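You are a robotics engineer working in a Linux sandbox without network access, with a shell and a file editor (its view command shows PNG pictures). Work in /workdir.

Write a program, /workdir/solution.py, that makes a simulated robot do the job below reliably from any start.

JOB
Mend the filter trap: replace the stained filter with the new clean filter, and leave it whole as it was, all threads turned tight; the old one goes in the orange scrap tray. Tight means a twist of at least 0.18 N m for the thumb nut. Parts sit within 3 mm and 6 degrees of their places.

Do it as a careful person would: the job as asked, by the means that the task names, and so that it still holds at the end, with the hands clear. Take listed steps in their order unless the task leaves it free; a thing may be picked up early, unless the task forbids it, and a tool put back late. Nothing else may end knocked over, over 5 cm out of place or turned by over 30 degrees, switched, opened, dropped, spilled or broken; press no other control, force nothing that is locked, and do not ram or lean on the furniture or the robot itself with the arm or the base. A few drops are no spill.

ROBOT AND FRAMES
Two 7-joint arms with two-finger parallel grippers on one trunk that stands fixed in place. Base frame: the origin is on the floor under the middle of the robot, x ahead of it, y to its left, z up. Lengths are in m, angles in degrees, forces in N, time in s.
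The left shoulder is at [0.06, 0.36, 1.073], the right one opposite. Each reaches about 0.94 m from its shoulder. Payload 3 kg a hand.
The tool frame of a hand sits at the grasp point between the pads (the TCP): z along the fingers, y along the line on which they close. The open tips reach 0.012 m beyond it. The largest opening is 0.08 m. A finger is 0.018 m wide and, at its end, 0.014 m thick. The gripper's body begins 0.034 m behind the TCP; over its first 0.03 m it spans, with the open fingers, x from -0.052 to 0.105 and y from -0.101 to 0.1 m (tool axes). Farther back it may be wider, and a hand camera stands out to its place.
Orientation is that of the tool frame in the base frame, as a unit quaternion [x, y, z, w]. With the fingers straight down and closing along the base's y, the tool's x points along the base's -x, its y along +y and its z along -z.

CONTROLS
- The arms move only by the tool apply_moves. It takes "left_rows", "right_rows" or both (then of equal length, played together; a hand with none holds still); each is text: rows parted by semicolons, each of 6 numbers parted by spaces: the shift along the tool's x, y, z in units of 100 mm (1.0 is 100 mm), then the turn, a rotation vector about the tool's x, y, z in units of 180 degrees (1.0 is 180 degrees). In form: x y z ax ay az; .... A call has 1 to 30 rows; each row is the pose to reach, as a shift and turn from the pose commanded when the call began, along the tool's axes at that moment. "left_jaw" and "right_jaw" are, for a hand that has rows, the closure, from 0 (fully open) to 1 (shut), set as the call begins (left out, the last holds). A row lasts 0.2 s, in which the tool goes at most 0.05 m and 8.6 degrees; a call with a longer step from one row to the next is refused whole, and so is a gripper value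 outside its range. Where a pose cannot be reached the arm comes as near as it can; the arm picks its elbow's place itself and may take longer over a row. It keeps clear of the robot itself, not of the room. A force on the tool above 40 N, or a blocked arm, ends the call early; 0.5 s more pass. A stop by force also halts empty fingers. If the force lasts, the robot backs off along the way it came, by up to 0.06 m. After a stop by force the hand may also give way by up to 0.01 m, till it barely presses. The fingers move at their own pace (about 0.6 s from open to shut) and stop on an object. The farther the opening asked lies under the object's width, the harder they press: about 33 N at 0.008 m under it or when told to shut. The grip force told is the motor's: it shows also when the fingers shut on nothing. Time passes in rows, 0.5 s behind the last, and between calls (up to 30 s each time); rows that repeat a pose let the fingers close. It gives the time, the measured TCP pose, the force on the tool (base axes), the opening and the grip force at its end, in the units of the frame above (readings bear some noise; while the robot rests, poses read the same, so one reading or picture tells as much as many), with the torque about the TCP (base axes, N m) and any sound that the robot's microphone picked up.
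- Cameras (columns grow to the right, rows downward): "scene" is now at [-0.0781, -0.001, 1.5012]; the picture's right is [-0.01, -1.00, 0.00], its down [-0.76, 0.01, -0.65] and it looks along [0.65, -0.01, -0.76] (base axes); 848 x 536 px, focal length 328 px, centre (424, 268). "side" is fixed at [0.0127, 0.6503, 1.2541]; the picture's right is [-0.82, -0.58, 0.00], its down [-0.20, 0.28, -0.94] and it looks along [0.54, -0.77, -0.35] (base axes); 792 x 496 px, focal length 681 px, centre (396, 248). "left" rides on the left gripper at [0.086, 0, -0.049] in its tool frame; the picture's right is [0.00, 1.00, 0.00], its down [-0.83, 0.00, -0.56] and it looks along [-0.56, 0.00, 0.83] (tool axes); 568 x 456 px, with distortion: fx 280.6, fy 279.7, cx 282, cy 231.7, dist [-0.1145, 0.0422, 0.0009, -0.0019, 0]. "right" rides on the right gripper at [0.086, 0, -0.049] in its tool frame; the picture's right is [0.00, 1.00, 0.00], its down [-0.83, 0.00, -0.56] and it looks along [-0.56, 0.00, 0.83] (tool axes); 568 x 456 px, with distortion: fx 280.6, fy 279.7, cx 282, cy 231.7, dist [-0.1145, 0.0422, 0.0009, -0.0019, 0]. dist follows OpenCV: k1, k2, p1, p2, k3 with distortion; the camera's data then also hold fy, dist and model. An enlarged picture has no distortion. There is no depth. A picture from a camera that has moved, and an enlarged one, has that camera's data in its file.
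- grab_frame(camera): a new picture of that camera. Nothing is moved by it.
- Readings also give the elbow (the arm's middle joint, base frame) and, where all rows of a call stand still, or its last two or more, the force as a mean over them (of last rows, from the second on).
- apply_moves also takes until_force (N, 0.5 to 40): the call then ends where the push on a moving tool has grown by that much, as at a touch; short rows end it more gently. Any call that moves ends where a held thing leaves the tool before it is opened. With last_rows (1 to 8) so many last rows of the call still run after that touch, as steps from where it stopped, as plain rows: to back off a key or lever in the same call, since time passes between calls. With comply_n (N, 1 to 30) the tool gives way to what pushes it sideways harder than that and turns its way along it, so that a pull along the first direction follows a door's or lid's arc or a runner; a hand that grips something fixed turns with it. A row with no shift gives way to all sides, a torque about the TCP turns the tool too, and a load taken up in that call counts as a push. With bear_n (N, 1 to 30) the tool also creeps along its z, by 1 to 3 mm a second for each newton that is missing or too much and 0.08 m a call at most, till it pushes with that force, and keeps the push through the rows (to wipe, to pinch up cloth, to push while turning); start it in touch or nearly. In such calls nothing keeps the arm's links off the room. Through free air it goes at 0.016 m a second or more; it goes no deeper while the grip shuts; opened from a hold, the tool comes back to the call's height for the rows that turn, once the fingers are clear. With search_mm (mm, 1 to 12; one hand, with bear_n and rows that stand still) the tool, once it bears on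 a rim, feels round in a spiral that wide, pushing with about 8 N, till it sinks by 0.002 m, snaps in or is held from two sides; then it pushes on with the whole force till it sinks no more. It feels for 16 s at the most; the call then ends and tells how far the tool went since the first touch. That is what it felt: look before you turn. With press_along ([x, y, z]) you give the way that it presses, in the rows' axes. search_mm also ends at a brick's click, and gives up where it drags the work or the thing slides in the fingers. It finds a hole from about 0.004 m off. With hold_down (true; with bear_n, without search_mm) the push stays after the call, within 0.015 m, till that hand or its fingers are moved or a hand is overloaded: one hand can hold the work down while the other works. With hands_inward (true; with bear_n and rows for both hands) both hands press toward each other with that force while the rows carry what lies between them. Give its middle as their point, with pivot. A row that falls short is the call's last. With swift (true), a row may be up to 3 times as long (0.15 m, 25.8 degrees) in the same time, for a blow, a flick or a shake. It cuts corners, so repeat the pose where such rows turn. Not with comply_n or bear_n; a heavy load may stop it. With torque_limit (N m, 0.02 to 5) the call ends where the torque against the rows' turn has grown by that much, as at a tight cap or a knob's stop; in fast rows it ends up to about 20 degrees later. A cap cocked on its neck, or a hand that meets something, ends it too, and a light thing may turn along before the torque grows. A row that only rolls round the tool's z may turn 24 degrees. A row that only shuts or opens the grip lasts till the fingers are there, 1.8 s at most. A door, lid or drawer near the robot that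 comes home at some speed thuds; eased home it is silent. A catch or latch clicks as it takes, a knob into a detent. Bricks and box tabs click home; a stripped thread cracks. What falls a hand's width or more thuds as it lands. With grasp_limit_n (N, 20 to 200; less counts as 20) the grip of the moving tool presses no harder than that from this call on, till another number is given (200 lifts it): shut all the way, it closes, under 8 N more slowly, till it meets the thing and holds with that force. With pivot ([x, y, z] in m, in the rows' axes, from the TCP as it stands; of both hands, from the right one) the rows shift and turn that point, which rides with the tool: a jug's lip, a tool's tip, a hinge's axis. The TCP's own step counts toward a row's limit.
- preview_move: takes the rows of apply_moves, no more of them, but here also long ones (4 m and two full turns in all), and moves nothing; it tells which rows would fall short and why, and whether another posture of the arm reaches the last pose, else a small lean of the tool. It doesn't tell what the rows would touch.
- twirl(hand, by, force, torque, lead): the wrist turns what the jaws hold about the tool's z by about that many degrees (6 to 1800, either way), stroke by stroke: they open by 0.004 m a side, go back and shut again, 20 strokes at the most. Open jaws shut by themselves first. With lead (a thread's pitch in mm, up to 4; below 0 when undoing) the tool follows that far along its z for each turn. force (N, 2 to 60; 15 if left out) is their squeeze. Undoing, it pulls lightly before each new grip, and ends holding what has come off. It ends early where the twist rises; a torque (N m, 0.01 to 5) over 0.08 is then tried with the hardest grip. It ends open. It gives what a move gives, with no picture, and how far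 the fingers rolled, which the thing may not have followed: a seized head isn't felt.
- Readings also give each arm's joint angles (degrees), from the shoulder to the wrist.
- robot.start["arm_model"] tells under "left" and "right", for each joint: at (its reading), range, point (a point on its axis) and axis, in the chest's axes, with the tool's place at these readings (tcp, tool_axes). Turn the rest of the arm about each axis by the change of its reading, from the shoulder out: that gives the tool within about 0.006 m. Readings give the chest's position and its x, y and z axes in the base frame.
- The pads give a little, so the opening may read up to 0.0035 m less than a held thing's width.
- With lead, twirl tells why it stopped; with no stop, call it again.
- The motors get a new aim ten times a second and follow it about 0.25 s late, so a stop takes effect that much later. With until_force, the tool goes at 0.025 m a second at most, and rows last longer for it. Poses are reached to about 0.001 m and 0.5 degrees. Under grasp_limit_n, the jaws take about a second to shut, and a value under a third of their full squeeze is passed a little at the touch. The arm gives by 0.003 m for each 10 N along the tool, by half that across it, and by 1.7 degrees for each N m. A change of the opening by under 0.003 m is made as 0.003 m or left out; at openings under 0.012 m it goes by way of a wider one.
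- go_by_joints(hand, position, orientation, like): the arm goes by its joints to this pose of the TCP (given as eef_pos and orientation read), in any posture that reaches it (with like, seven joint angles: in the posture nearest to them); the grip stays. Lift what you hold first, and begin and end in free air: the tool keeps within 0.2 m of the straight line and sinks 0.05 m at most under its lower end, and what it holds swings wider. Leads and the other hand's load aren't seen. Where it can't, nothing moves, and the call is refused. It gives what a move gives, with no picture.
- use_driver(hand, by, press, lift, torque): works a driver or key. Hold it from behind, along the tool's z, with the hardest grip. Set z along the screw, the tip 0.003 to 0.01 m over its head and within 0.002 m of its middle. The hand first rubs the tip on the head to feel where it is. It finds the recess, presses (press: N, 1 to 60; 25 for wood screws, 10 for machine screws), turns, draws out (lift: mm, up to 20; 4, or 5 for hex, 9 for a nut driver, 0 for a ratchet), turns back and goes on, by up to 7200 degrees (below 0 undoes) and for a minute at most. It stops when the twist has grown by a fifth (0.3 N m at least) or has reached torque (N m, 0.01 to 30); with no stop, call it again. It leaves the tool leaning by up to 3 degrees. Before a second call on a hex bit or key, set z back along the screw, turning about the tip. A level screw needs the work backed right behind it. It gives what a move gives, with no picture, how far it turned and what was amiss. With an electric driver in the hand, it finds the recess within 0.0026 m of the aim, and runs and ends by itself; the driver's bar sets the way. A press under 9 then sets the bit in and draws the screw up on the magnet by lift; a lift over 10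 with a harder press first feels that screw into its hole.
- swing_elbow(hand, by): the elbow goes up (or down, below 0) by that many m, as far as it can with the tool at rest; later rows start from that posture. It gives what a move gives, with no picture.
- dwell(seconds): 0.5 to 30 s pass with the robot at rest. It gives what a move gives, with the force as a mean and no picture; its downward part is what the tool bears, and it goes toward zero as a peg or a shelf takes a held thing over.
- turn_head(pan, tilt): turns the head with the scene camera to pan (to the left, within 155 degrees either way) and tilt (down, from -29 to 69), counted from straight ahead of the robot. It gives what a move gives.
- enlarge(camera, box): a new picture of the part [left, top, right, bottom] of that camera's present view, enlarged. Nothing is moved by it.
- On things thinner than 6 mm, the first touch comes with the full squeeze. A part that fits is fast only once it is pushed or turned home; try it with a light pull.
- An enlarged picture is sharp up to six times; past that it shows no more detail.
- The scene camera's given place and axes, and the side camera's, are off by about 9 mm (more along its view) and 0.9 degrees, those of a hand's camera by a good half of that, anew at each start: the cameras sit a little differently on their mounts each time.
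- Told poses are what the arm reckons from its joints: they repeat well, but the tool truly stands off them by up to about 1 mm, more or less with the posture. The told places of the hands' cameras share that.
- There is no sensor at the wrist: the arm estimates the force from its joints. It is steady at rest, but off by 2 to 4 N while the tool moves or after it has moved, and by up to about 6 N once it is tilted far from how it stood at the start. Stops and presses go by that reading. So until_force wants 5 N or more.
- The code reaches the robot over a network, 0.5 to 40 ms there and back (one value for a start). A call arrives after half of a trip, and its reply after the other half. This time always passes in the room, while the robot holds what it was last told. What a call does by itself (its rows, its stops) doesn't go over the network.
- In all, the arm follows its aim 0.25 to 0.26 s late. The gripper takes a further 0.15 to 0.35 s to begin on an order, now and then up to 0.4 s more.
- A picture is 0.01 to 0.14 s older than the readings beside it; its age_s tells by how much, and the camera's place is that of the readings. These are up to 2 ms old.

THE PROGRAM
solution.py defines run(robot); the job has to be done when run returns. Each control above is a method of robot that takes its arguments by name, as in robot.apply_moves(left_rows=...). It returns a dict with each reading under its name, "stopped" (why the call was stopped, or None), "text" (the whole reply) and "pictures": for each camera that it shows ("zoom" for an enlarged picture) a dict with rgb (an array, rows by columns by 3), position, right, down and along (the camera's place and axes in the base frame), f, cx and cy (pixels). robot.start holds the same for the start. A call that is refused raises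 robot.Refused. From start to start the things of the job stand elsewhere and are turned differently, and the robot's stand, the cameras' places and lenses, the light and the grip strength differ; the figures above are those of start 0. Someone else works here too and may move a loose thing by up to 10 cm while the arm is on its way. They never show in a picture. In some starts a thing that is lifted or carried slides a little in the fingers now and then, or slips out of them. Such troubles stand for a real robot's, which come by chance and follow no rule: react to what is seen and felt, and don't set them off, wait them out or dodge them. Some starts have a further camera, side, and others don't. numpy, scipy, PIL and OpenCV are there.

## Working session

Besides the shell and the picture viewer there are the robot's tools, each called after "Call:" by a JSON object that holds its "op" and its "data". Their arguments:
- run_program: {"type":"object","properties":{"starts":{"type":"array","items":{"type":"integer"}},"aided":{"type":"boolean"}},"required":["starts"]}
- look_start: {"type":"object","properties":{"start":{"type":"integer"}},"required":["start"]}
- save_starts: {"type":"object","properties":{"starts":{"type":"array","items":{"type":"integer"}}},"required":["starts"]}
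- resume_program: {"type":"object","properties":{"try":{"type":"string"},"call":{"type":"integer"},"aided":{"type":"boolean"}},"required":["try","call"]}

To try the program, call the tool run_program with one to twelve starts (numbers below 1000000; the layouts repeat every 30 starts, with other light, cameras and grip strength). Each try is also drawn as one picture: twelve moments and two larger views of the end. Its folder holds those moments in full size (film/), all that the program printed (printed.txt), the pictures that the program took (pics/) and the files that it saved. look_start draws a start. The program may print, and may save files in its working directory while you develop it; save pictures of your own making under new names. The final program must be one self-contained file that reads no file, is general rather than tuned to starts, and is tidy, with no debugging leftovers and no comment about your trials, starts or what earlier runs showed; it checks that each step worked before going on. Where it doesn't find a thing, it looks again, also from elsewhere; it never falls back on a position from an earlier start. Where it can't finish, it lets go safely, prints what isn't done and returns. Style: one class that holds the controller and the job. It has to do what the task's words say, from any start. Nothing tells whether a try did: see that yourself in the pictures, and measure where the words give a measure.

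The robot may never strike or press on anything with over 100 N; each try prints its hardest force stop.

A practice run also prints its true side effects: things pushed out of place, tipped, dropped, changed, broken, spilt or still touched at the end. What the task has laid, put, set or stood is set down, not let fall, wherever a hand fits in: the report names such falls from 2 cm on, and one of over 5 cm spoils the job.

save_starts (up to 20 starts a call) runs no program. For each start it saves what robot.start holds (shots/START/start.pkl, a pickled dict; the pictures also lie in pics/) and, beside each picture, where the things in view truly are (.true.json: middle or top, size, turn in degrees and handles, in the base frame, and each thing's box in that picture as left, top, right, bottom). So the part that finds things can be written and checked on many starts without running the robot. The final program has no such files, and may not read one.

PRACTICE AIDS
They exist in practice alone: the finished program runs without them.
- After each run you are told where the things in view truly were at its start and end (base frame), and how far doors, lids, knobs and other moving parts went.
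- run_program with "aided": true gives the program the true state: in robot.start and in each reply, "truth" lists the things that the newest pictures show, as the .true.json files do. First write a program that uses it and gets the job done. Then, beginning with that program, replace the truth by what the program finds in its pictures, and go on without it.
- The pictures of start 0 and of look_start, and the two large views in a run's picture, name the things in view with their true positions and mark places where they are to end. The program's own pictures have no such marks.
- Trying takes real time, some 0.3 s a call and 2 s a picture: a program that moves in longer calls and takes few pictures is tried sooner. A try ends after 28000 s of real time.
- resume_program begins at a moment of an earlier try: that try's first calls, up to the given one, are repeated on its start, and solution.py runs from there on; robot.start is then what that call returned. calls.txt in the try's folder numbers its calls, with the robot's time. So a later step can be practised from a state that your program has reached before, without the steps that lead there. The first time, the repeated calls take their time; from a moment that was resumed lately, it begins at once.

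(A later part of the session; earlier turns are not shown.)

```bash
cd /workdir && cat src/p2_vis.py
```

```text
# ---------------------------------------------------------------- pictures

COLOURS = {  # ranges of log(red / green), log(blue / green) and brightness (picture's mean: 100)
    'blue': ((-1.0, 0.1), (0.22, 1.3), (15, 400)),
    'red': ((0.6, 2.0), (-0.45, 0.4), (12, 400)),
    'orange': ((0.5, 1.3), (-2.5, -0.5), (25, 400)),
    'tan': ((0.14, 0.55), (-1.6, -0.35), (20, 400)),
    'brass': ((-0.1, 0.42), (-2.2, -0.18), (25, 900)),
    'white': ((-0.17, 0.17), (-0.17, 0.17), (100, 900)),
    'green': ((-1.6, -0.14), (-0.42, 0.14), (10, 400))}
FOUND, SURE = 0.45, 0.65    # least scores of a fit that is believed, and of one that needs no rival
FLAT = np.array([0.02, 0.02, 1e-4, 1e-3, 1e-3, 0.2])      # leeway of a part on a known level
LOOSE = np.array([0.01, 0.01, 0.01, 0.1, 0.1, 0.2])       # leeway of a part that may be anywhere


def make_view(rgb, pose, focal, centre, screens):
    """A picture with its camera's data, and the screens in front of it: (pose, solids)."""
    smooth = cv2.GaussianBlur(rgb, (0, 0), 0.8)
    logs = np.log(smooth + 2)
    tint = np.dstack([logs[..., 0] - logs[..., 1], logs[..., 2] - logs[..., 1], smooth.mean(2)])
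    return dict(rgb=rgb, smooth=smooth, tint=tint, pose=pose, focal=focal, centre=centre,
                screens=screens, cache={})


def camera_pose(picture):
    pose = shift(*picture['position'])
    axes = np.c_[picture['right'], picture['down'], picture['along']]
    pose[:3, :3] = Rotation.from_matrix(axes).as_matrix()
    return pose


def view_of(picture, correction, screens):
    rgb = picture['rgb'].astype(np.float32)
    return make_view(rgb * (100 / max(float(rgb.mean()), 1)), camera_pose(picture) @ correction,
                     picture['f'], np.array([picture['cx'], picture['cy']]), screens)


def shrunk(view, factor):
    if factor > 1 and factor not in view['cache']:
        high, wide = (n // factor for n in view['rgb'].shape[:2])
        rgb = cv2.resize(view['rgb'][:high * factor, :wide * factor], (wide, high),
                         interpolation=cv2.INTER_AREA)
        view['cache'][factor] = make_view(rgb, view['pose'], view['focal'] / factor,
                                          (view['centre'] + 0.5) / factor - 0.5, view['screens'])
    return view['cache'].get(factor, view)


def colour_mask(view, colour):
    if colour not in view['cache']:
        low, high = np.array(COLOURS[colour], float).T
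        view['cache'][colour] = (cv2.inRange(view['tint'], low.copy(), high.copy()) > 0).astype(np.float32)
    return view['cache'][colour]


def edge_maps(view):
    """How clearly an edge runs across each of eight directions, at each pixel."""
    if 'edges' not in view['cache']:
        dx, dy = (cv2.Sobel(view['smooth'], cv2.CV_32F, *d, scale=1 / 8) for d in ((1, 0), (0, 1)))
        slopes = [norm(dx * np.float32(np.cos(a)) + dy * np.float32(np.sin(a)), axis=2)
                  for a in np.arange(8) * np.pi / 8]
        clear = [np.maximum(slopes[k] - slopes[(k + 4) % 8], 0) for k in range(8)]
        view['cache']['edges'] = [cv2.GaussianBlur(c / (c + 8), (0, 0), 0.7) for c in clear]
    return view['cache']['edges']


def pixels(view, points):
    seen = (np.asarray(points) - view['pose'][:3, 3]) @ view['pose'][:3, :3]
    return view['centre'] + view['focal'] * seen[..., :2] / np.maximum(seen[..., 2:], 1e-3)


def pierce(view, pixel, point, normal=(0, 0, 1)):
    """Where a pixel's ray meets the plane through a point."""
    eye, ray = view['pose'][:3, 3], view['pose'][:3, :3] @ np.r_[(pixel - view['centre']) / view['focal'], 1]
    return eye + ray * np.dot(point - eye, normal) / np.dot(ray, normal)


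def sample(image, where):
    where = where.astype(np.float32)
    return cv2.remap(image, where[..., 0], where[..., 1], cv2.INTER_LINEAR, borderMode=cv2.BORDER_REPLICATE)


def shown(view, points, screens=()):
    """Which points are in the picture and not behind a screen."""
    where = pixels(view, points)
    sight = (where > 3).all(1) & (where < np.array(view['rgb'].shape[1::-1]) - 4).all(1)
    for pose, solids in (*view['screens'], *screens):
        ends, eye = carry(inv(pose), points), carry(inv(pose), view['pose'][:3, 3])
        for solid in solids:
            rate = (eye - ends) @ solid['normals'].T
            rate[np.abs(rate) < 1e-12] = 1e-12
            cross = (solid['limits'] - 0.0002 - ends @ solid['normals'].T) / rate
            leave, enter = np.where(rate > 0, cross, 1).min(1), np.where(rate < 0, cross, 0).max(1)
            sight &= np.minimum(leave, 1) <= np.maximum(enter, 0)
    return sight


def flanks(solid, eye):
    """Points up the sides of a solid where they turn away from the eye, each with its direction."""
    lower, upper = np.split(solid['corners'], 2)
    facing = (solid['normals'] @ eye > solid['limits'])[:-2]
    heights = np.arange(lower[0, 2] + 0.001, upper[0, 2] - 0.0005, STEP)
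    return np.array([(x, y, z, 0, 0, 1) for x, y, _ in lower[facing != np.roll(facing, 1)] for z in heights])


def outline(view, model, pose):
    """A model's visible edge points, their pixels and the edges' normals there."""
    eye = carry(inv(pose), view['pose'][:3, 3])
    edges = np.vstack([model['edges'], *(flanks(solid, eye).reshape(-1, 6) for solid in model['solids'])])
    edges = edges[shown(view, carry(pose, edges[:, :3]), [(pose, model['solids'])])]
    where = pixels(view, carry(pose, edges[:, :3]))
    along = pixels(view, carry(pose, edges[:, :3] + 1e-4 * edges[:, 3:])) - where
    return edges[:, :3], where, np.c_[along[:, 1], -along[:, 0]] / (norm(along, axis=1)[:, None] + 1e-9)


def skin_pixels(view, model, pose):
    """Where a model's colours should show."""
    skin = {colour: carry(pose, points) for colour, points in model['skin'].items()}
    return [(colour, pixels(view, points[shown(view, points, [(pose, model['solids'])])]))
            for colour, points in skin.items()]


def nearest_edges(view, where, normals, reach):
    """The offset and strength of the likeliest edge along each normal."""
    steps = np.arange(-reach - 1, reach + 1.01, 0.5)
    profile = sample(view['smooth'], where[:, None] + normals[:, None] * steps[None, :, None])
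    slope = norm(profile[:, 2:] - profile[:, :-2], axis=2)
    left, middle, right, steps = slope[:, :-2], slope[:, 1:-1], slope[:, 2:], steps[2:-2]
    score = ((middle >= left) & (middle > right)) * np.sqrt(np.minimum(middle, 30))
    score = score * np.exp(-0.5 * (steps / (0.8 * reach)) ** 2)
    best = np.arange(len(where)), score.argmax(1)
    bend = np.minimum(left[best] - 2 * middle[best] + right[best], -1e-6)
    found = score[best] > 0
    return found * (steps[best[1]] + 0.25 * (left[best] - right[best]) / bend), found * middle[best]


def refine(view, model, pose, leeway, reaches, prior=None):
    """Fit a model's edges to a picture. The leeway is about the prior, in the part's axes."""
    prior = pose if prior is None else prior
    stiffness = np.diag(1 / leeway ** 2)
    for reach in reaches:
        points, where, normals = outline(view, model, pose)
        if len(points) < 20:
            return dict(pose=pose, score=0.0)
        offset, strength = nearest_edges(view, where, normals, reach)
        rates = np.stack([((pixels(view, carry(pose @ screw(1e-5 * e), points)) - where) * normals).sum(1)
                          for e in np.eye(6)], 1) / 1e-5
        step, away = np.zeros(6), unscrew(inv(prior) @ pose)
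        for _ in range(4):
            weight = np.clip((strength - 2) / 8, 0, 1) / (1 + (4 * (offset - rates @ step) / reach) ** 2)
            certainty = rates.T @ (rates * weight[:, None])
            step = np.linalg.solve(certainty + stiffness, rates.T @ (weight * offset) - stiffness @ away)
        pose = pose @ screw(step)
    along = normals[:, ::-1] * [1, -1]
    beside = sample(view['smooth'], (where + normals * offset[:, None]) + np.array([along, -along]))
    straight = norm(beside[0] - beside[1], axis=1) < 0.7 * strength
    matched = (np.abs(offset - rates @ step) < 0.6 * reach) & (strength > 3) & straight
    coloured = [sample(colour_mask(view, c), w[None])[0] for c, w in skin_pixels(view, model, pose) if len(w)]
    fill = np.mean(np.concatenate(coloured)) if coloured else 0.0
    cells = np.round(where * norm(pose[:3, 3] - view['pose'][:3, 3]) / (STEP * view['focal']))
    _, cell, crowd = np.unique(cells @ [1, 1e4], return_inverse=True, return_counts=True)
    share = np.sum(matched / crowd[cell]) / max(len(crowd), 0.25 * len(model['edges']))
    return dict(pose=pose, certainty=certainty, score=share * min(1.0, fill / model['fill']))


def shifted_mean(layers, spread):
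    """The mean of (image, pixel) samples under every shift up to the spread."""
    total = np.zeros((2 * spread + 1,) * 2, np.float32)
    for image, (u, v) in layers:
        u, v = int(round(u)) - spread, int(round(v)) - spread
        patch = image[max(v, 0):v + 2 * spread + 1, max(u, 0):u + 2 * spread + 1]
        total[max(-v, 0):max(-v, 0) + patch.shape[0], max(-u, 0):max(-u, 0) + patch.shape[1]] += patch
    return total / max(len(layers), 1)


def slide(view, model, pose, spread, normal):
    """Shift a pose within a plane to where edges and colour match best."""
    _, where, normals = outline(view, model, pose)
    every = max(1, len(where) // 120)
    bins = np.round(np.arctan2(normals[:, 1], normals[:, 0]) * 8 / np.pi).astype(int) % 8
    maps = edge_maps(view)
    edges = shifted_mean([(maps[k], w) for k, w in zip(bins[::every], where[::every])], spread)
    colour = shifted_mean([(colour_mask(view, c), w) for c, ws in skin_pixels(view, model, pose) for w in ws], spread)
    match = edges * np.minimum(colour / model['fill'], 1.1)
    v, u = np.unravel_index(match.argmax(), match.shape)
    middle = carry(pose, model['middle'])
    moved = pierce(view, pixels(view, middle) + [u - spread, v - spread], middle, normal)
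    return match[v, u], shift(*(moved - middle)) @ pose


def search(view, model, guesses, spread, leeway, normal=(0, 0, 1), tries=3):
    """The best fit of a model within a spread of some guessed poses."""
    scale = view['focal'] / max(norm(guesses[0][:3, 3] - view['pose'][:3, 3]), 0.02)
    factor = int(np.clip(round(scale * model['size'] / 80), 1, 5))
    coarse = shrunk(view, factor)
    reach = int(np.clip(spread * scale / factor, 2, 90))
    starts = sorted((slide(coarse, model, guess, reach, normal) for guess in guesses), key=lambda s: -s[0])
    fits = []
    for match, start in starts[:tries]:
        if match > 0.03:
            rough = refine(coarse, model, start, leeway, (4, 3, 2))['pose']
            fits.append(refine(view if model['exact'] else coarse, model, rough, leeway, (2 + factor, 3, 2, 2), start))
    return max(fits, key=lambda f: f['score'], default=dict(pose=guesses[0], score=0.0))


def patches(view, model, height):
    """Where patches of a model's colour lie at a height, as (place, spread)."""
    mask = colour_mask(view, next(iter(model['skin']))).astype(np.uint8)
    mask = cv2.morphologyEx(mask, cv2.MORPH_OPEN, np.ones((3, 3), np.uint8))
    found = []
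    for left, top, wide, high, area in cv2.connectedComponentsWithStats(mask)[2][1:]:
        place = pierce(view, np.array([left + wide / 2, top + high / 2]), np.array([0, 0, height]))
        depth = (place - view['pose'][:3, 3]) @ view['pose'][:3, 2]
        pitch = depth / view['focal']
        if depth > 0 and 0.04 < area * (pitch / model['size']) ** 2 < 12:
            found.append((place, max(wide, high) * pitch / 2 + 0.005))
    return found


def stands_out(view, model, fit):
    """A fit, marked down by the share of its surround that has the model's own colour."""
    inner = cv2.dilate(silhouette(view, model, fit['pose']), np.ones((5, 5), np.uint8))
    around = cv2.dilate(inner, np.ones((7, 7), np.uint8)) > inner
    alike = colour_mask(view, next(iter(model['skin'])))[around].mean() if around.any() else 1.0
    return dict(fit, score=fit['score'] * (1 - 0.6 * alike))


def spot(view, model, height, near, within, leeway=FLAT, tumbled=False):
    """Fits of a model that rests at a height, within some way of a place; the best first."""
    count = len(model['yaws'])
    stances = [grounded(model, a) for a in model['attitudes'][:count] + model['attitudes'][count::3] * tumbled]
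    fits = []
    for place, spread in patches(view, model, height + model['middle'][2]):
        if norm(place[:2] - near[:2]) < within + spread:
            fit = search(view, model, [shift(*place[:2], height) @ stance for stance in stances], spread, leeway)
            if fit['score'] > 0.2 and norm(fit['pose'][:2, 3] - near[:2]) < within:
                fits.append(stands_out(view, model, fit))
    return sorted(fits, key=lambda f: -f['score'])


def measure(view, model, guess, spread, nearest=0.08, normal=(0, 0, 1)):
    """Fit a part close to a guess; failing that, any way round and up to some share nearer the camera."""
    def best(guesses, *terms):
        found = search(view, model, guesses, *terms)
        return stands_out(view, model, found) if 15 < slant(found['pose']) < 165 else found

    if model['round']:
        near = [guess @ same @ turn(z=yaw) for same in model['symmetries'] for yaw in model['yaws']]
    else:
        near = [guess @ turn(z=yaw) for yaw in (0, -4, 4)]
    fit = best(near, spread, LOOSE, normal)
    if fit['score'] < SURE and model['exact']:
        middle = carry(guess, model['middle'])
        ray = view['pose'][:3, 3] - middle
        rival = best([shift(*middle + share * ray) @ attitude @ shift(*-model['middle'])
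                      for share in np.arange(-0.08, nearest + 0.01, 0.04) for attitude in model['attitudes']],
                     spread + 0.008, LOOSE, ray, 12)
        if rival['score'] > fit['score'] + 0.05:
            fit = rival
    return dict(fit, pose=likest(model, fit['pose'], guess))


def silhouette(view, model, pose):
    mask = np.zeros(view['rgb'].shape[:2], np.uint8)
    for solid in model['solids']:
        corners = np.clip(pixels(view, carry(pose, solid['corners'])), -5000, 5000)
        cv2.fillConvexPoly(mask, cv2.convexHull(np.round(corners).astype(np.int32)), 1)
    return mask


def calibrate(sightings):
    """A hand camera's mounting error and the trap's pose, from (told camera pose, trap in the camera, certainty)."""
    slack = np.diag(np.square([0.0002] * 3 + [0.001] * 3))
    scales = [inv(np.linalg.cholesky(4 * inv(c) + slack)) for _, _, c in sightings]
    first = sightings[0][0] @ sightings[0][1]
    start = shift(*first[:3, 3]) @ turn(z=heading(first))

    def misfit(x):
        correction, trap = screw(x[:6]), start @ screw(x[6:])
        views = [scale @ unscrew(inv(told @ correction @ seen) @ trap)
                 for (told, seen, _), scale in zip(sightings, scales)]
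        return np.r_[np.concatenate(views), x[:3] / 0.006, x[3:6] / 0.012, x[9:11] / 0.002]

    x = least_squares(misfit, np.zeros(12), x_scale=1e-3, loss='soft_l1', f_scale=2).x
    return screw(x[:6]), start @ screw(x[6:])


CELL = 0.0025
GRID = np.stack(np.meshgrid(np.arange(0.15, 1.15, CELL), np.arange(-0.75, 0.75, CELL), indexing='ij'), -1)


def lookup(chart, places):
    cells = np.round((places[..., :2] - GRID[0, 0]) / CELL).astype(int)
    return chart[cells[..., 0].clip(0, len(chart) - 1), cells[..., 1].clip(0, chart.shape[1] - 1)]


def disc_kernel(radius):
    return cv2.getStructuringElement(cv2.MORPH_ELLIPSE, (2 * round(radius / CELL) + 1,) * 2)


def chart_bench(view, trap, known):
    """Two charts: how far each place is from the end of the bare bench, and from strange things."""
    where = pixels(view, np.dstack([GRID, np.full(GRID.shape[:2], trap[2, 3])]))
    inside = (where > 0).all(2) & (where < np.array(view['rgb'].shape[1::-1]) - 1).all(2)
    logs = np.log(cv2.GaussianBlur(sample(view['smooth'], where), (0, 0), 1.0) + 10)
    slope = np.hypot(*(norm(cv2.Sobel(logs, cv2.CV_32F, *d, scale=1 / 8), axis=2) for d in ((1, 0), (0, 1))))
    distance = norm(GRID - trap[:2, 3], axis=2)
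    green = cv2.blur(sample(colour_mask(view, 'green'), where), (3, 3)) > 0.5
    hue = cv2.blur(logs[..., 2] - logs[..., 1], (5, 5))
    alike = green & (hue > np.median(hue[green & (distance < 0.18)]) - 0.12)
    marks = (~inside | ~alike | (slope > 0.1)).astype(np.uint8)
    _, labels, stats, _ = cv2.connectedComponentsWithStats(marks)
    plain = ((marks == 0) | (stats[labels, cv2.CC_STAT_AREA] < 25)).astype(np.uint8)
    labels = cv2.connectedComponents(cv2.erode(plain, disc_kernel(0.008)))[1]
    bench = np.isin(labels, np.setdiff1d(labels[distance < 0.14], [0])).astype(np.uint8)
    bench = cv2.dilate(bench, disc_kernel(0.008))
    familiar = sum(sample(silhouette(view, model, pose), where) for model, pose in known)
    familiar = (cv2.dilate(familiar, disc_kernel(0.015)) > 0) | (distance < 0.085)
    strange = cv2.morphologyEx((inside & ~green & ~familiar).astype(np.uint8), cv2.MORPH_OPEN, disc_kernel(0.005))
    return [cv2.distanceTransform(m, cv2.DIST_L2, 5) * CELL for m in (bench, 1 - strange)]
```

```bash
cd /workdir && sed -n 1,450p src/p3_job.py
```

```text
# ---------------------------------------------------------------- the robot and the job

HANDS = ('left', 'right')
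SIDE = {'left': 1, 'right': -1}
NUTS = ('first nut', 'second nut')
BENCH_GUESS = 0.76      # a first guess of the bench's height; the hand cameras measure it
CRUISE = 0.12           # height over the bench at which a hand clears the trap
LOW, TALL = 0.035, 0.1  # heights that clear any loose part, and any strange thing
MARGIN = 0.01           # room kept round hand and load
EASY_REACH = 0.80       # level distance from a shoulder that needs hardly any lean
ARM_STRETCH = 0.707     # from shoulder to wrist, a little short of a straight arm
WRIST_PLAY = 140        # yaw to either side of the wrist's middle
STROKE = 270            # turn of a nut in one grip
PITCH = 0.001
TWIST = 0.3             # N m, with a margin over the 0.18 that counts as tight
LEANS = (-23, -18, -14, -10, -7, -4, -2, -1, 0, 1, 2, 4, 7, 10, 14, 18, 23, 33, 44)    # of a hand at the bench
CALIBRATION_VIEWS = ((0, 0.075, 0, 0), (-85, 0.075, 0, 0), (-40, 0.11, 0, -20), (0, 0.11, 22, 0),
                     (0, 0.11, -22, 0), (40, 0.13, 0, 0), (85, 0.075, 0, 0))  # yaw, distance, leans


class TrapMender:
    """Controller and job. InterruptedError asks for a step anew; RuntimeError gives the job up."""

    def __init__(self, robot):
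        self.robot = robot
        self.reading = robot.start
        self.aim = {hand: self.tool(hand) for hand in HANDS}
        self.shoulder = {hand: np.add(robot.start['chest position'], robot.start['arm_model'][hand]['point'][0])
                         for hand in HANDS}
        self.mount = {hand: inv(self.tool(hand)) @ camera_pose(robot.start['pictures'][hand]) for hand in HANDS}
        self.correction = {camera: np.eye(4) for camera in HANDS + ('scene',)}
        self.resting = dict.fromkeys(HANDS, False)
        self.hand = HANDS[0]        # the hand at work; the other one rests
        self.traps = {}             # the trap's pose as each hand reckons it
        self.where = {}             # the last seen pose of each part that isn't in the hand
        self.load = None            # the part in the hand
        self.grip = None            # its pose in the tool's frame
        self.bare = self.strange = None
        self.snags = []             # places where the hand met something unforeseen

    # ------------------------------------------------------------ readings

    def call(self, control, **arguments):
        reply = getattr(self.robot, control)(**arguments)
        if 'left_eef_pos' in reply:
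            self.reading = reply
        return reply

    def tool(self, hand=None):
        hand = hand or self.hand
        pose = shift(*self.reading[hand + '_eef_pos'])
        pose[:3, :3] = Rotation.from_quat(self.reading[hand + '_orientation']).as_matrix()
        return pose

    @property
    def opening(self):
        return self.reading[self.hand + '_opening']

    @property
    def trap(self):
        return self.traps[self.hand]

    @property
    def bench(self):
        return self.trap[2, 3]

    def seat(self, name):
        return self.trap @ shift(*SEAT[name])

    def holds(self):
        return self.opening > 0.008 and self.reading[self.hand + '_finger_force'] > 8

    # ------------------------------------------------------------ reach and clearance

    def distance(self, hand, pose):
        return norm(pose[:2, 3] - self.shoulder[hand][:2])

    def bearing(self, pose):
        x, y = pose[:2, 3] - self.shoulder[self.hand][:2]
        return np.degrees(np.arctan2(y, x))

    def wrist_middle(self, pose):
        return self.bearing(pose) - 45 * SIDE[self.hand]

    def yaw(self, pose):
        """A tool pose's yaw, counted the way round that the wrist can take."""
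        middle = self.wrist_middle(pose)
        return middle + wrap(heading(pose @ DOWN) - middle)

    def stretch(self, pose):
        arm = pose[:3, 3] - 0.207 * pose[:3, 2] - self.shoulder[self.hand]
        along = arm @ pose[:3, 2]
        return np.hypot(norm(arm - along * pose[:3, 2]) - 0.088, along)

    def drawn_in(self, pose):
        """A pose, drawn toward the shoulder till it is within reach."""
        for _ in range(3):
            over = max(0.0, self.stretch(pose) - ARM_STRETCH)
            angle = np.radians(self.bearing(pose))
            pose = shift(-over * np.cos(angle), -over * np.sin(angle)) @ pose
        return pose

    def obstacles(self, but):
        """The known things as upright discs: x, y, radius and the height of the top."""
        things = dict(self.where, trap=self.trap)
        discs = [(*carry(pose, [x, y, top])[:2], radius, carry(pose, [x, y, top])[2])
                 for name, pose in things.items() if name != but for x, y, radius, top in SHAPES[name]['discs']]
        return np.array(discs + self.snags)

    def effort(self, pose, opening, discs):
        """How awkward a tool pose is: reach, wrist, and the room left round fingers and hand."""
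        over = self.stretch(pose) - ARM_STRETCH
        twisted = abs(self.yaw(pose) - self.wrist_middle(pose))
        if over > 0.002 or twisted > WRIST_PLAY:
            return np.inf
        mine = hand_discs(pose, opening)
        height = mine[:, 3] - self.bench
        known = np.maximum(gaps(mine, discs), mine[:, 3:] - discs[:, 3]).min(0)
        strange = np.maximum(lookup(self.strange, mine) - mine[:, 2], height - 0.05)

        def tight(gap, wanted):
            return np.sum(np.square(np.clip(1 - gap / wanted, 0, 3)))

        return (tight(known, MARGIN) + 6 * tight(known.min() + 0.002, 0.002)
                + 2 * tight(height[8:].min(), 0.015) + 2 * tight(height.min(), 0.001)
                + 0.6 * tight(strange[:8].min(), MARGIN) + 0.02 * tight(strange[8:].min(), MARGIN)
                + 0.3 * tight(0.002 - over, 0.008) + 0.2 * ((self.yaw(pose) - self.bearing(pose)) / 90) ** 2)

    def safe_height(self, pose, opening, discs):
        """The least height of the tool at which hand and load clear all that lies under a pose."""
        mine = hand_discs(pose, opening)
        if self.load:
            model, part = SHAPES[self.load], pose @ self.grip
            mine = np.r_[mine, [(*carry(part, [x, y, top / 2])[:2], radius, bottom(model, part))
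                                for x, y, radius, top in model['discs']]]
        known = np.where(gaps(mine, discs) < MARGIN, discs[:, 3] + MARGIN, 0).max(1)
        strange = self.bench + np.where(lookup(self.strange, mine) < mine[:, 2] + MARGIN, TALL, LOW)
        return pose[2, 3] + (np.maximum(known, strange) - mine[:, 3]).max()

    def easiest(self, options, name):
        """Of (tool pose, cost) options, the one that suits the arm and the surroundings best."""
        discs, opening = self.obstacles(name), self.gape(name)
        costs = [cost + self.effort(pose, opening, discs) for pose, cost in options]
        return options[int(np.argmin(costs))][0] if options and np.isfinite(min(costs)) else None

    @staticmethod
    def gape(name):
        """The opening with which the fingers go round a part."""
        return SHAPES[name]['width'] + 0.012

    # ------------------------------------------------------------ moving

    def play(self, poses, opening=None, **options):
        """Send the hand through poses. Tells why it was stopped, if it was."""
        hand = self.hand
        if opening is not None:
            options[hand + '_jaw'] = float(np.clip(1 - opening / 0.08, 0, 1))
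        for first in range(0, len(poses), 30):
            batch, start, rows = poses[first:first + 30], self.aim[hand], [np.zeros(6)]
            for pose in batch:
                row = unscrew(inv(start) @ pose)
                if norm(row[3:] - rows[-1][3:]) > np.pi:
                    row[3:] *= 1 - 2 * np.pi / norm(row[3:])
                rows.append(row)
            text = ';'.join(' '.join('%.5f' % v for v in np.r_[10 * r[:3], r[3:] / np.pi]) for r in rows[1:])
            stopped = self.call('apply_moves', **{hand + '_rows': text}, **options)['stopped']
            self.aim[hand] = self.tool() if stopped or 'bear_n' in options else batch[-1]
            if stopped and "row's line" in stopped and norm(batch[-1][:3, 3] - start[:3, 3]) > 0.001:
                way = (batch[-1] - start)[:3, 3] / norm((batch[-1] - start)[:3, 3])
                if norm(unscrew(inv(start) @ batch[-1])[3:]) < 0.01:
                    self.aim[hand] = shift(*way * (way @ (self.tool() - start)[:3, 3])) @ start
            if self.load and not self.holds():
                raise InterruptedError('the %s has left the fingers' % self.load)
            if stopped:
                return stopped
        return None

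    def path(self, goal, step):
        """Even steps to a goal, turning the way that the wrist allows."""
        ends = (self.aim[self.hand], goal)
        states = [np.r_[pose[:3, 3], self.yaw(pose), unscrew(turn(z=-self.yaw(pose)) @ pose @ DOWN)[3:]]
                  for pose in ends]
        change = states[1] - states[0]
        angle = np.hypot(change[3], np.degrees(norm(change[4:])))
        count = int(max(1, np.ceil(norm(change[:3]) / step), np.ceil(angle / 7.5)))
        return [shift(*s[:3]) @ turn(z=s[3]) @ screw(np.r_[0, 0, 0, s[4:]]) @ DOWN
                for s in np.linspace(*states, count + 1)[1:]]

    def glide(self, poses, opening=None):
        """Send the hand through poses that should be free."""
        stopped = self.play(poses, opening)
        if stopped:
            if self.load:
                self.snags.append((*self.tool()[:2, 3], 0.04, self.tool()[2, 3]))
            raise InterruptedError('the %s hand was stopped: %s' % (self.hand, stopped))

    def move(self, goal, opening=None, step=0.035):
        """Move straight through free air."""
        for _ in range(2):
            self.glide(self.path(goal, step) + [goal], opening)
            miss = unscrew(inv(self.aim[self.hand]) @ self.tool())
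            if norm(miss[:3]) < 0.002 and norm(miss[3:]) < 0.015:
                self.aim[self.hand] = self.aim[self.hand] @ screw(0.2 * miss)
                return
            self.aim[self.hand] = self.tool()

    def rise(self, height, step=0.02):
        """Go straight up to a height, if the hand is lower."""
        gap = height - self.aim[self.hand][2, 3]
        if gap > 0.003:
            self.move(self.drawn_in(raised(self.aim[self.hand], gap)), step=step)

    def travel(self, goal, opening=None):
        """Take the empty hand up, across and down to a goal."""
        self.resting[self.hand] = False
        cruise = self.bench + CRUISE
        if apart(goal, self.aim[self.hand]) > 0.015 or abs(self.yaw(goal) - self.yaw(self.aim[self.hand])) > 5:
            self.rise(cruise)
            if goal[2, 3] < cruise - 0.003:
                self.move(self.drawn_in(raised(goal, cruise - goal[2, 3])), opening)
        self.move(goal, opening, step=0.035 if goal[2, 3] > cruise else 0.015)

    def convey(self, goal, step=0.012):
        """Carry the load to a goal, slowly and just clear of all that lies on the way."""
        start, discs = self.aim[self.hand], self.obstacles(self.load)
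        poses = [start] + [self.drawn_in(pose) for pose in self.path(raised(goal, (start - goal)[2, 3]), step)]
        needs = np.array([self.safe_height(pose, self.opening, discs) for pose in poses])
        needs[[0, -1]] = np.maximum(needs[[0, -1]], [start[2, 3], goal[2, 3]])
        order = np.arange(len(poses))
        heights = (needs - step * np.maximum(np.abs(order[:, None] - order) - 1, 0)).max(1)
        poses = [raised(pose, height - pose[2, 3]) for pose, height in zip(poses, heights)]
        self.glide(self.path(poses[0], step) + poses[1:])
        self.move(goal, step=step)

    def hover(self, name, grasp):
        """Hold the open hand some way back from a grasp, and clear of what stands round it."""
        pose = self.drawn_in(grasp @ shift(z=-0.05))
        lift = self.safe_height(pose, self.gape(name), self.obstacles(name)) - pose[2, 3]
        self.travel(self.drawn_in(raised(pose, max(lift, 0))), self.gape(name))

    def feel(self, goal, force=6):
        """Move straight toward a goal till something is touched. Tells the way that was left."""
        for _ in range(5):
            before = self.tool()
            stopped = self.play(self.path(goal, 0.003), until_force=force)
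            left = norm((goal - self.tool())[:3, 3])
            if not stopped or left < 0.0045 or norm((before - self.tool())[:3, 3]) < 0.001:
                break
        return left if stopped else 0.0

    def roll(self, angle, sink=0.0, opening=None, **options):
        """Turn about the tool's own axis (clockwise from above) while sinking along it."""
        start, count = self.aim[self.hand], int(np.ceil(abs(angle) / 23))
        poses = [start @ shift(z=sink * t) @ turn(z=angle * t) for t in np.linspace(0, 1, count + 1)]
        return self.play(poses if opening is not None else poses[1:], opening, **options)

    def roll_back(self, yaw_from_middle):
        aim = self.aim[self.hand]
        self.roll(self.yaw(aim) - self.wrist_middle(aim) - yaw_from_middle)

    def shut(self, name):
        self.play([self.aim[self.hand]], 0, grasp_limit_n=SHAPES[name]['squeeze'])
        if not self.holds():
            self.play([self.aim[self.hand]] * 4)
        return self.holds()

    def open(self, opening):
        self.load = None
        for _ in range(3):
            self.play([self.aim[self.hand]], opening)
            if self.opening > opening - 0.004:
                break

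    def rest(self):
        """Take the working hand up and aside."""
        if not self.resting[self.hand]:
            x, y, z = self.shoulder[self.hand] + [0.33, 0.07 * SIDE[self.hand], 0.04]
            if self.traps:
                self.rise(self.bench + CRUISE + 0.05)
            self.move(shift(x, y, z) @ DOWN, step=0.045)
            self.resting[self.hand] = True

    def rest_both(self):
        for hand in sorted(HANDS, key=lambda h: h != self.hand):
            self.use(hand)
        self.rest()

    def use(self, hand):
        if hand != self.hand:
            self.rest()
            self.hand = hand

    # ------------------------------------------------------------ looking

    def look(self, point=None, radius=None, camera=None, at_load=False):
        """A sharp view of what lies within a radius of a point, or all that the camera sees."""
        camera = camera or self.hand
        on_hand = camera in HANDS
        lens = self.robot.start['pictures'][camera] if on_hand else self.call(
            'grab_frame', camera=camera)['pictures'][camera]
        size = np.array(lens['rgb'].shape[1::-1])
        half, middle = size / 2, size / 2
        if point is not None:
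            pose = (self.tool() @ self.mount[camera] if on_hand else camera_pose(lens)) @ self.correction[camera]
            middle = pixels(dict(pose=pose, focal=lens['f'], centre=[lens['cx'], lens['cy']]), point)
            half = half * np.clip(lens['f'] * radius / norm(point - pose[:3, 3]) / half[0], 0.17, 1)
            middle = np.clip(middle, half, size - half)
        box = [int(round(v)) for v in np.r_[middle - half, middle + half]]
        picture = self.call('enlarge', camera=camera, box=box)['pictures']['zoom']
        screens = [(self.tool(), finger_solids(self.opening))] if on_hand else []
        if self.load and not at_load:
            screens.append((self.tool() @ self.grip, SHAPES[self.load]['solids']))
        return view_of(picture, self.correction[camera], screens)

    def overlook(self, pose, height, yaw=0):
        """Hold the camera so that it looks down on a place from a height."""
        above = shift(*pose[:2, 3], self.bench + height) @ turn(z=self.bearing(pose) + SIDE[self.hand] * yaw) @ DOWN
        self.travel(self.drawn_in(above @ shift(x=0.6 * max(0, height - 0.12))), 0.08)

    def examine(self, name, guess, spread, **options):
        """The fit of a part in a close view of where it should be."""
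        model = SHAPES[name]
        view = self.look(carry(guess, model['middle']), 0.62 * model['size'] + spread + 0.01,
                         at_load=name == self.load)
        return measure(view, model, guess, spread, **options)

    def inspect(self, name):
        """Look whether a part is where it should be, and note how it lies. Tells whether it is there."""
        fit = self.examine(name, self.where[name], 0.012 if name in SEAT else 0.025)
        if fit['score'] > FOUND:
            self.where[name] = fit['pose']
        return fit['score'] > FOUND

    def locate(self, name):
        """See how a part lies, hunting for it if need be. Tells whether it was where it should be."""
        there = self.inspect(name)
        if not there:
            self.hunt(name)
        return there

    def check_grip(self):
        """Measure how the load sits in the fingers. Tells whether it is seen there."""
        tool = self.tool()
        sight = (tool - tool @ self.mount[self.hand])[:3, 3]
        fit = self.examine(self.load, tool @ self.grip, 0.004, normal=sight)
        grip = inv(tool) @ fit['pose']
        seen = fit['score'] > FOUND and abs(carry(grip, [0, 0, SHAPES[self.load]['waist']])[1]) < 0.005
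        if seen:
            self.grip = grip
        return seen

    def is_twin(self, name, pose):
        return name in NUTS and any(apart(pose, self.where[nut]) < 0.018 for nut in NUTS if nut in self.where)

    def candidates(self, view, name):
        """Where a lost part may be in a wide view: on the bench, on the trap or in its seat. The likeliest first."""
        model, middle = SHAPES[name], self.trap[:3, 3]
        fits = spot(view, model, self.bench, middle, 0.7, LOOSE if view['screens'] and name in SEAT else FLAT, tumbled=True)
        if name in SEAT:
            fits += spot(view, model, self.bench + 0.04, middle, 0.09, LOOSE, tumbled=True)
            fits.append(search(view, model, [self.seat(name)], 0.015, LOOSE))
        found = []
        for fit in sorted(fits, key=lambda f: -f['score']):
            if fit['score'] > 0.15 and not self.is_twin(name, fit['pose']):
                found += [fit['pose']] * all(apart(fit['pose'], other) > 0.01 for other in found)
        return found[:3]

    def hunt(self, name):
        """Find a part that isn't where it was: from above, with the head, then all over the bench."""
        last, best = self.where.pop(name, self.trap), dict(score=0.0)
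        places = [(last, 0.17, 0), (last, 0.2, -70), None, (last, 0.2, 70), (last, 0.2, -150)]
        places += [(shift(x, y) @ self.trap, 0.22, 0) for x in (-0.12, 0.1) for y in (-0.4, -0.2, 0, 0.2, 0.4)]
        for count, place in enumerate(places):
            if place is None:
                self.rest_both()
                view = self.look(self.trap[:3, 3], 0.55, 'scene')
                places[count + 1:count + 1] = [(pose, 0.17, 0) for pose in self.candidates(view, name)]
                continue
            self.use(min(HANDS, key=lambda h: self.distance(h, place[0]) - 0.1 * (h == self.hand)))
            self.overlook(*place)
            for guess in self.candidates(self.look(), name):
                fit = self.examine(name, guess, 0.008, nearest=0.32)
                if fit['score'] > best['score'] and not self.is_twin(name, fit['pose']):
                    best = fit
                if best['score'] > SURE:
                    break
            if best['score'] > (SURE if count < 5 else FOUND):
                self.where[name] = likest(SHAPES[name], best['pose'], turn(z=heading(last)))
                return
        raise RuntimeError('the %s is nowhere to be seen' % name)

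    # ------------------------------------------------------------ the survey

    def find_trap(self):
        """A rough pose of the trap from the head's camera."""
        for pan, tilt in ((5, 47), (5, 35), (35, 47), (-25, 47), (5, 60)):
            self.call('turn_head', pan=pan, tilt=tilt)
            ahead = carry(turn(z=pan), [0.72 / np.tan(np.radians(tilt)), 0, BENCH_GUESS])
            view = self.look(ahead, 0.58, 'scene')
            for height in BENCH_GUESS + np.array([0, -0.06, 0.06]):
                fits = spot(view, SHAPES['trap'], height, ahead, 0.5)
                if fits and fits[0]['score'] > 0.35:
                    return view, fits[0]['pose']
        raise RuntimeError('the trap is nowhere to be seen')

    def measure_trap(self, rough):
        """Look at the trap from all round, which tells its pose and how the hand's camera sits."""
        model, sightings = SHAPES['trap'], []
        self.traps[self.hand] = rough
        for height, yaw in ((0.23, 0), (0.2, -50), (0.2, 50)):
            self.overlook(rough, height, yaw)
            view = self.look(carry(rough, [0, 0, 0.04]), 0.15)
            guesses = [raised(rough, z) @ turn(z=a) for z in (0, -0.02, 0.02) for a in (0, -5, 5)]
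            fit = search(view, model, guesses, 0.06, LOOSE)
            if fit['score'] > FOUND:
                self.traps[self.hand] = fit['pose']
                break
        else:
            raise RuntimeError('the %s hand does not see the trap' % self.hand)
        for yaw, distance, sideways, forward in CALIBRATION_VIEWS:
            middle = shift(*carry(self.trap, [0, 0, 0.065]))
            self.travel(self.drawn_in(middle @ turn(z=self.bearing(middle) + yaw) @ DOWN
                                      @ turn(sideways, forward) @ shift(z=-distance)))
            view = self.look(middle[:3, 3], 0.095)
            fit = search(view, model, [raised(self.trap, z) for z in (0, -0.006, 0.006)], 0.02, LOOSE)
            if fit['score'] > FOUND:
                told = view['pose'] @ inv(self.correction[self.hand])
                sightings.append((told, inv(view['pose']) @ fit['pose'], fit['certainty']))
                self.correction[self.hand], self.traps[self.hand] = calibrate(sightings)
        if len(sightings) < 4:
            raise RuntimeError('the %s hand sees the trap too poorly' % self.hand)

    def survey(self):
        self.rest_both()
        view, rough = self.find_trap()
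        for hand in sorted(HANDS, key=lambda h: -self.distance(h, rough)):
            self.use(hand)
            self.measure_trap(next(iter(self.traps.values()), rough))
        self.where = {name: self.seat(name) for name in SEAT if name != 'clean filter'}
        self.correction['scene'] = inv(view['pose']) @ shift(*(self.trap - rough)[:3, 3]) @ view['pose']
        view['pose'] = view['pose'] @ self.correction['scene']
        known = [(SHAPES['trap'], self.trap)]
        for name in ('tray', 'clean filter'):
            fits = spot(view, SHAPES[name], self.bench, self.trap[:3, 3], 0.42)
            if fits and fits[0]['score'] > FOUND:
                self.where[name] = fits[0]['pose']
                known.append((SHAPES[name], fits[0]['pose']))
        self.bare, self.strange = chart_bench(view, self.trap, known)
        for name in ('tray', 'clean filter'):
            if name not in self.where:
```

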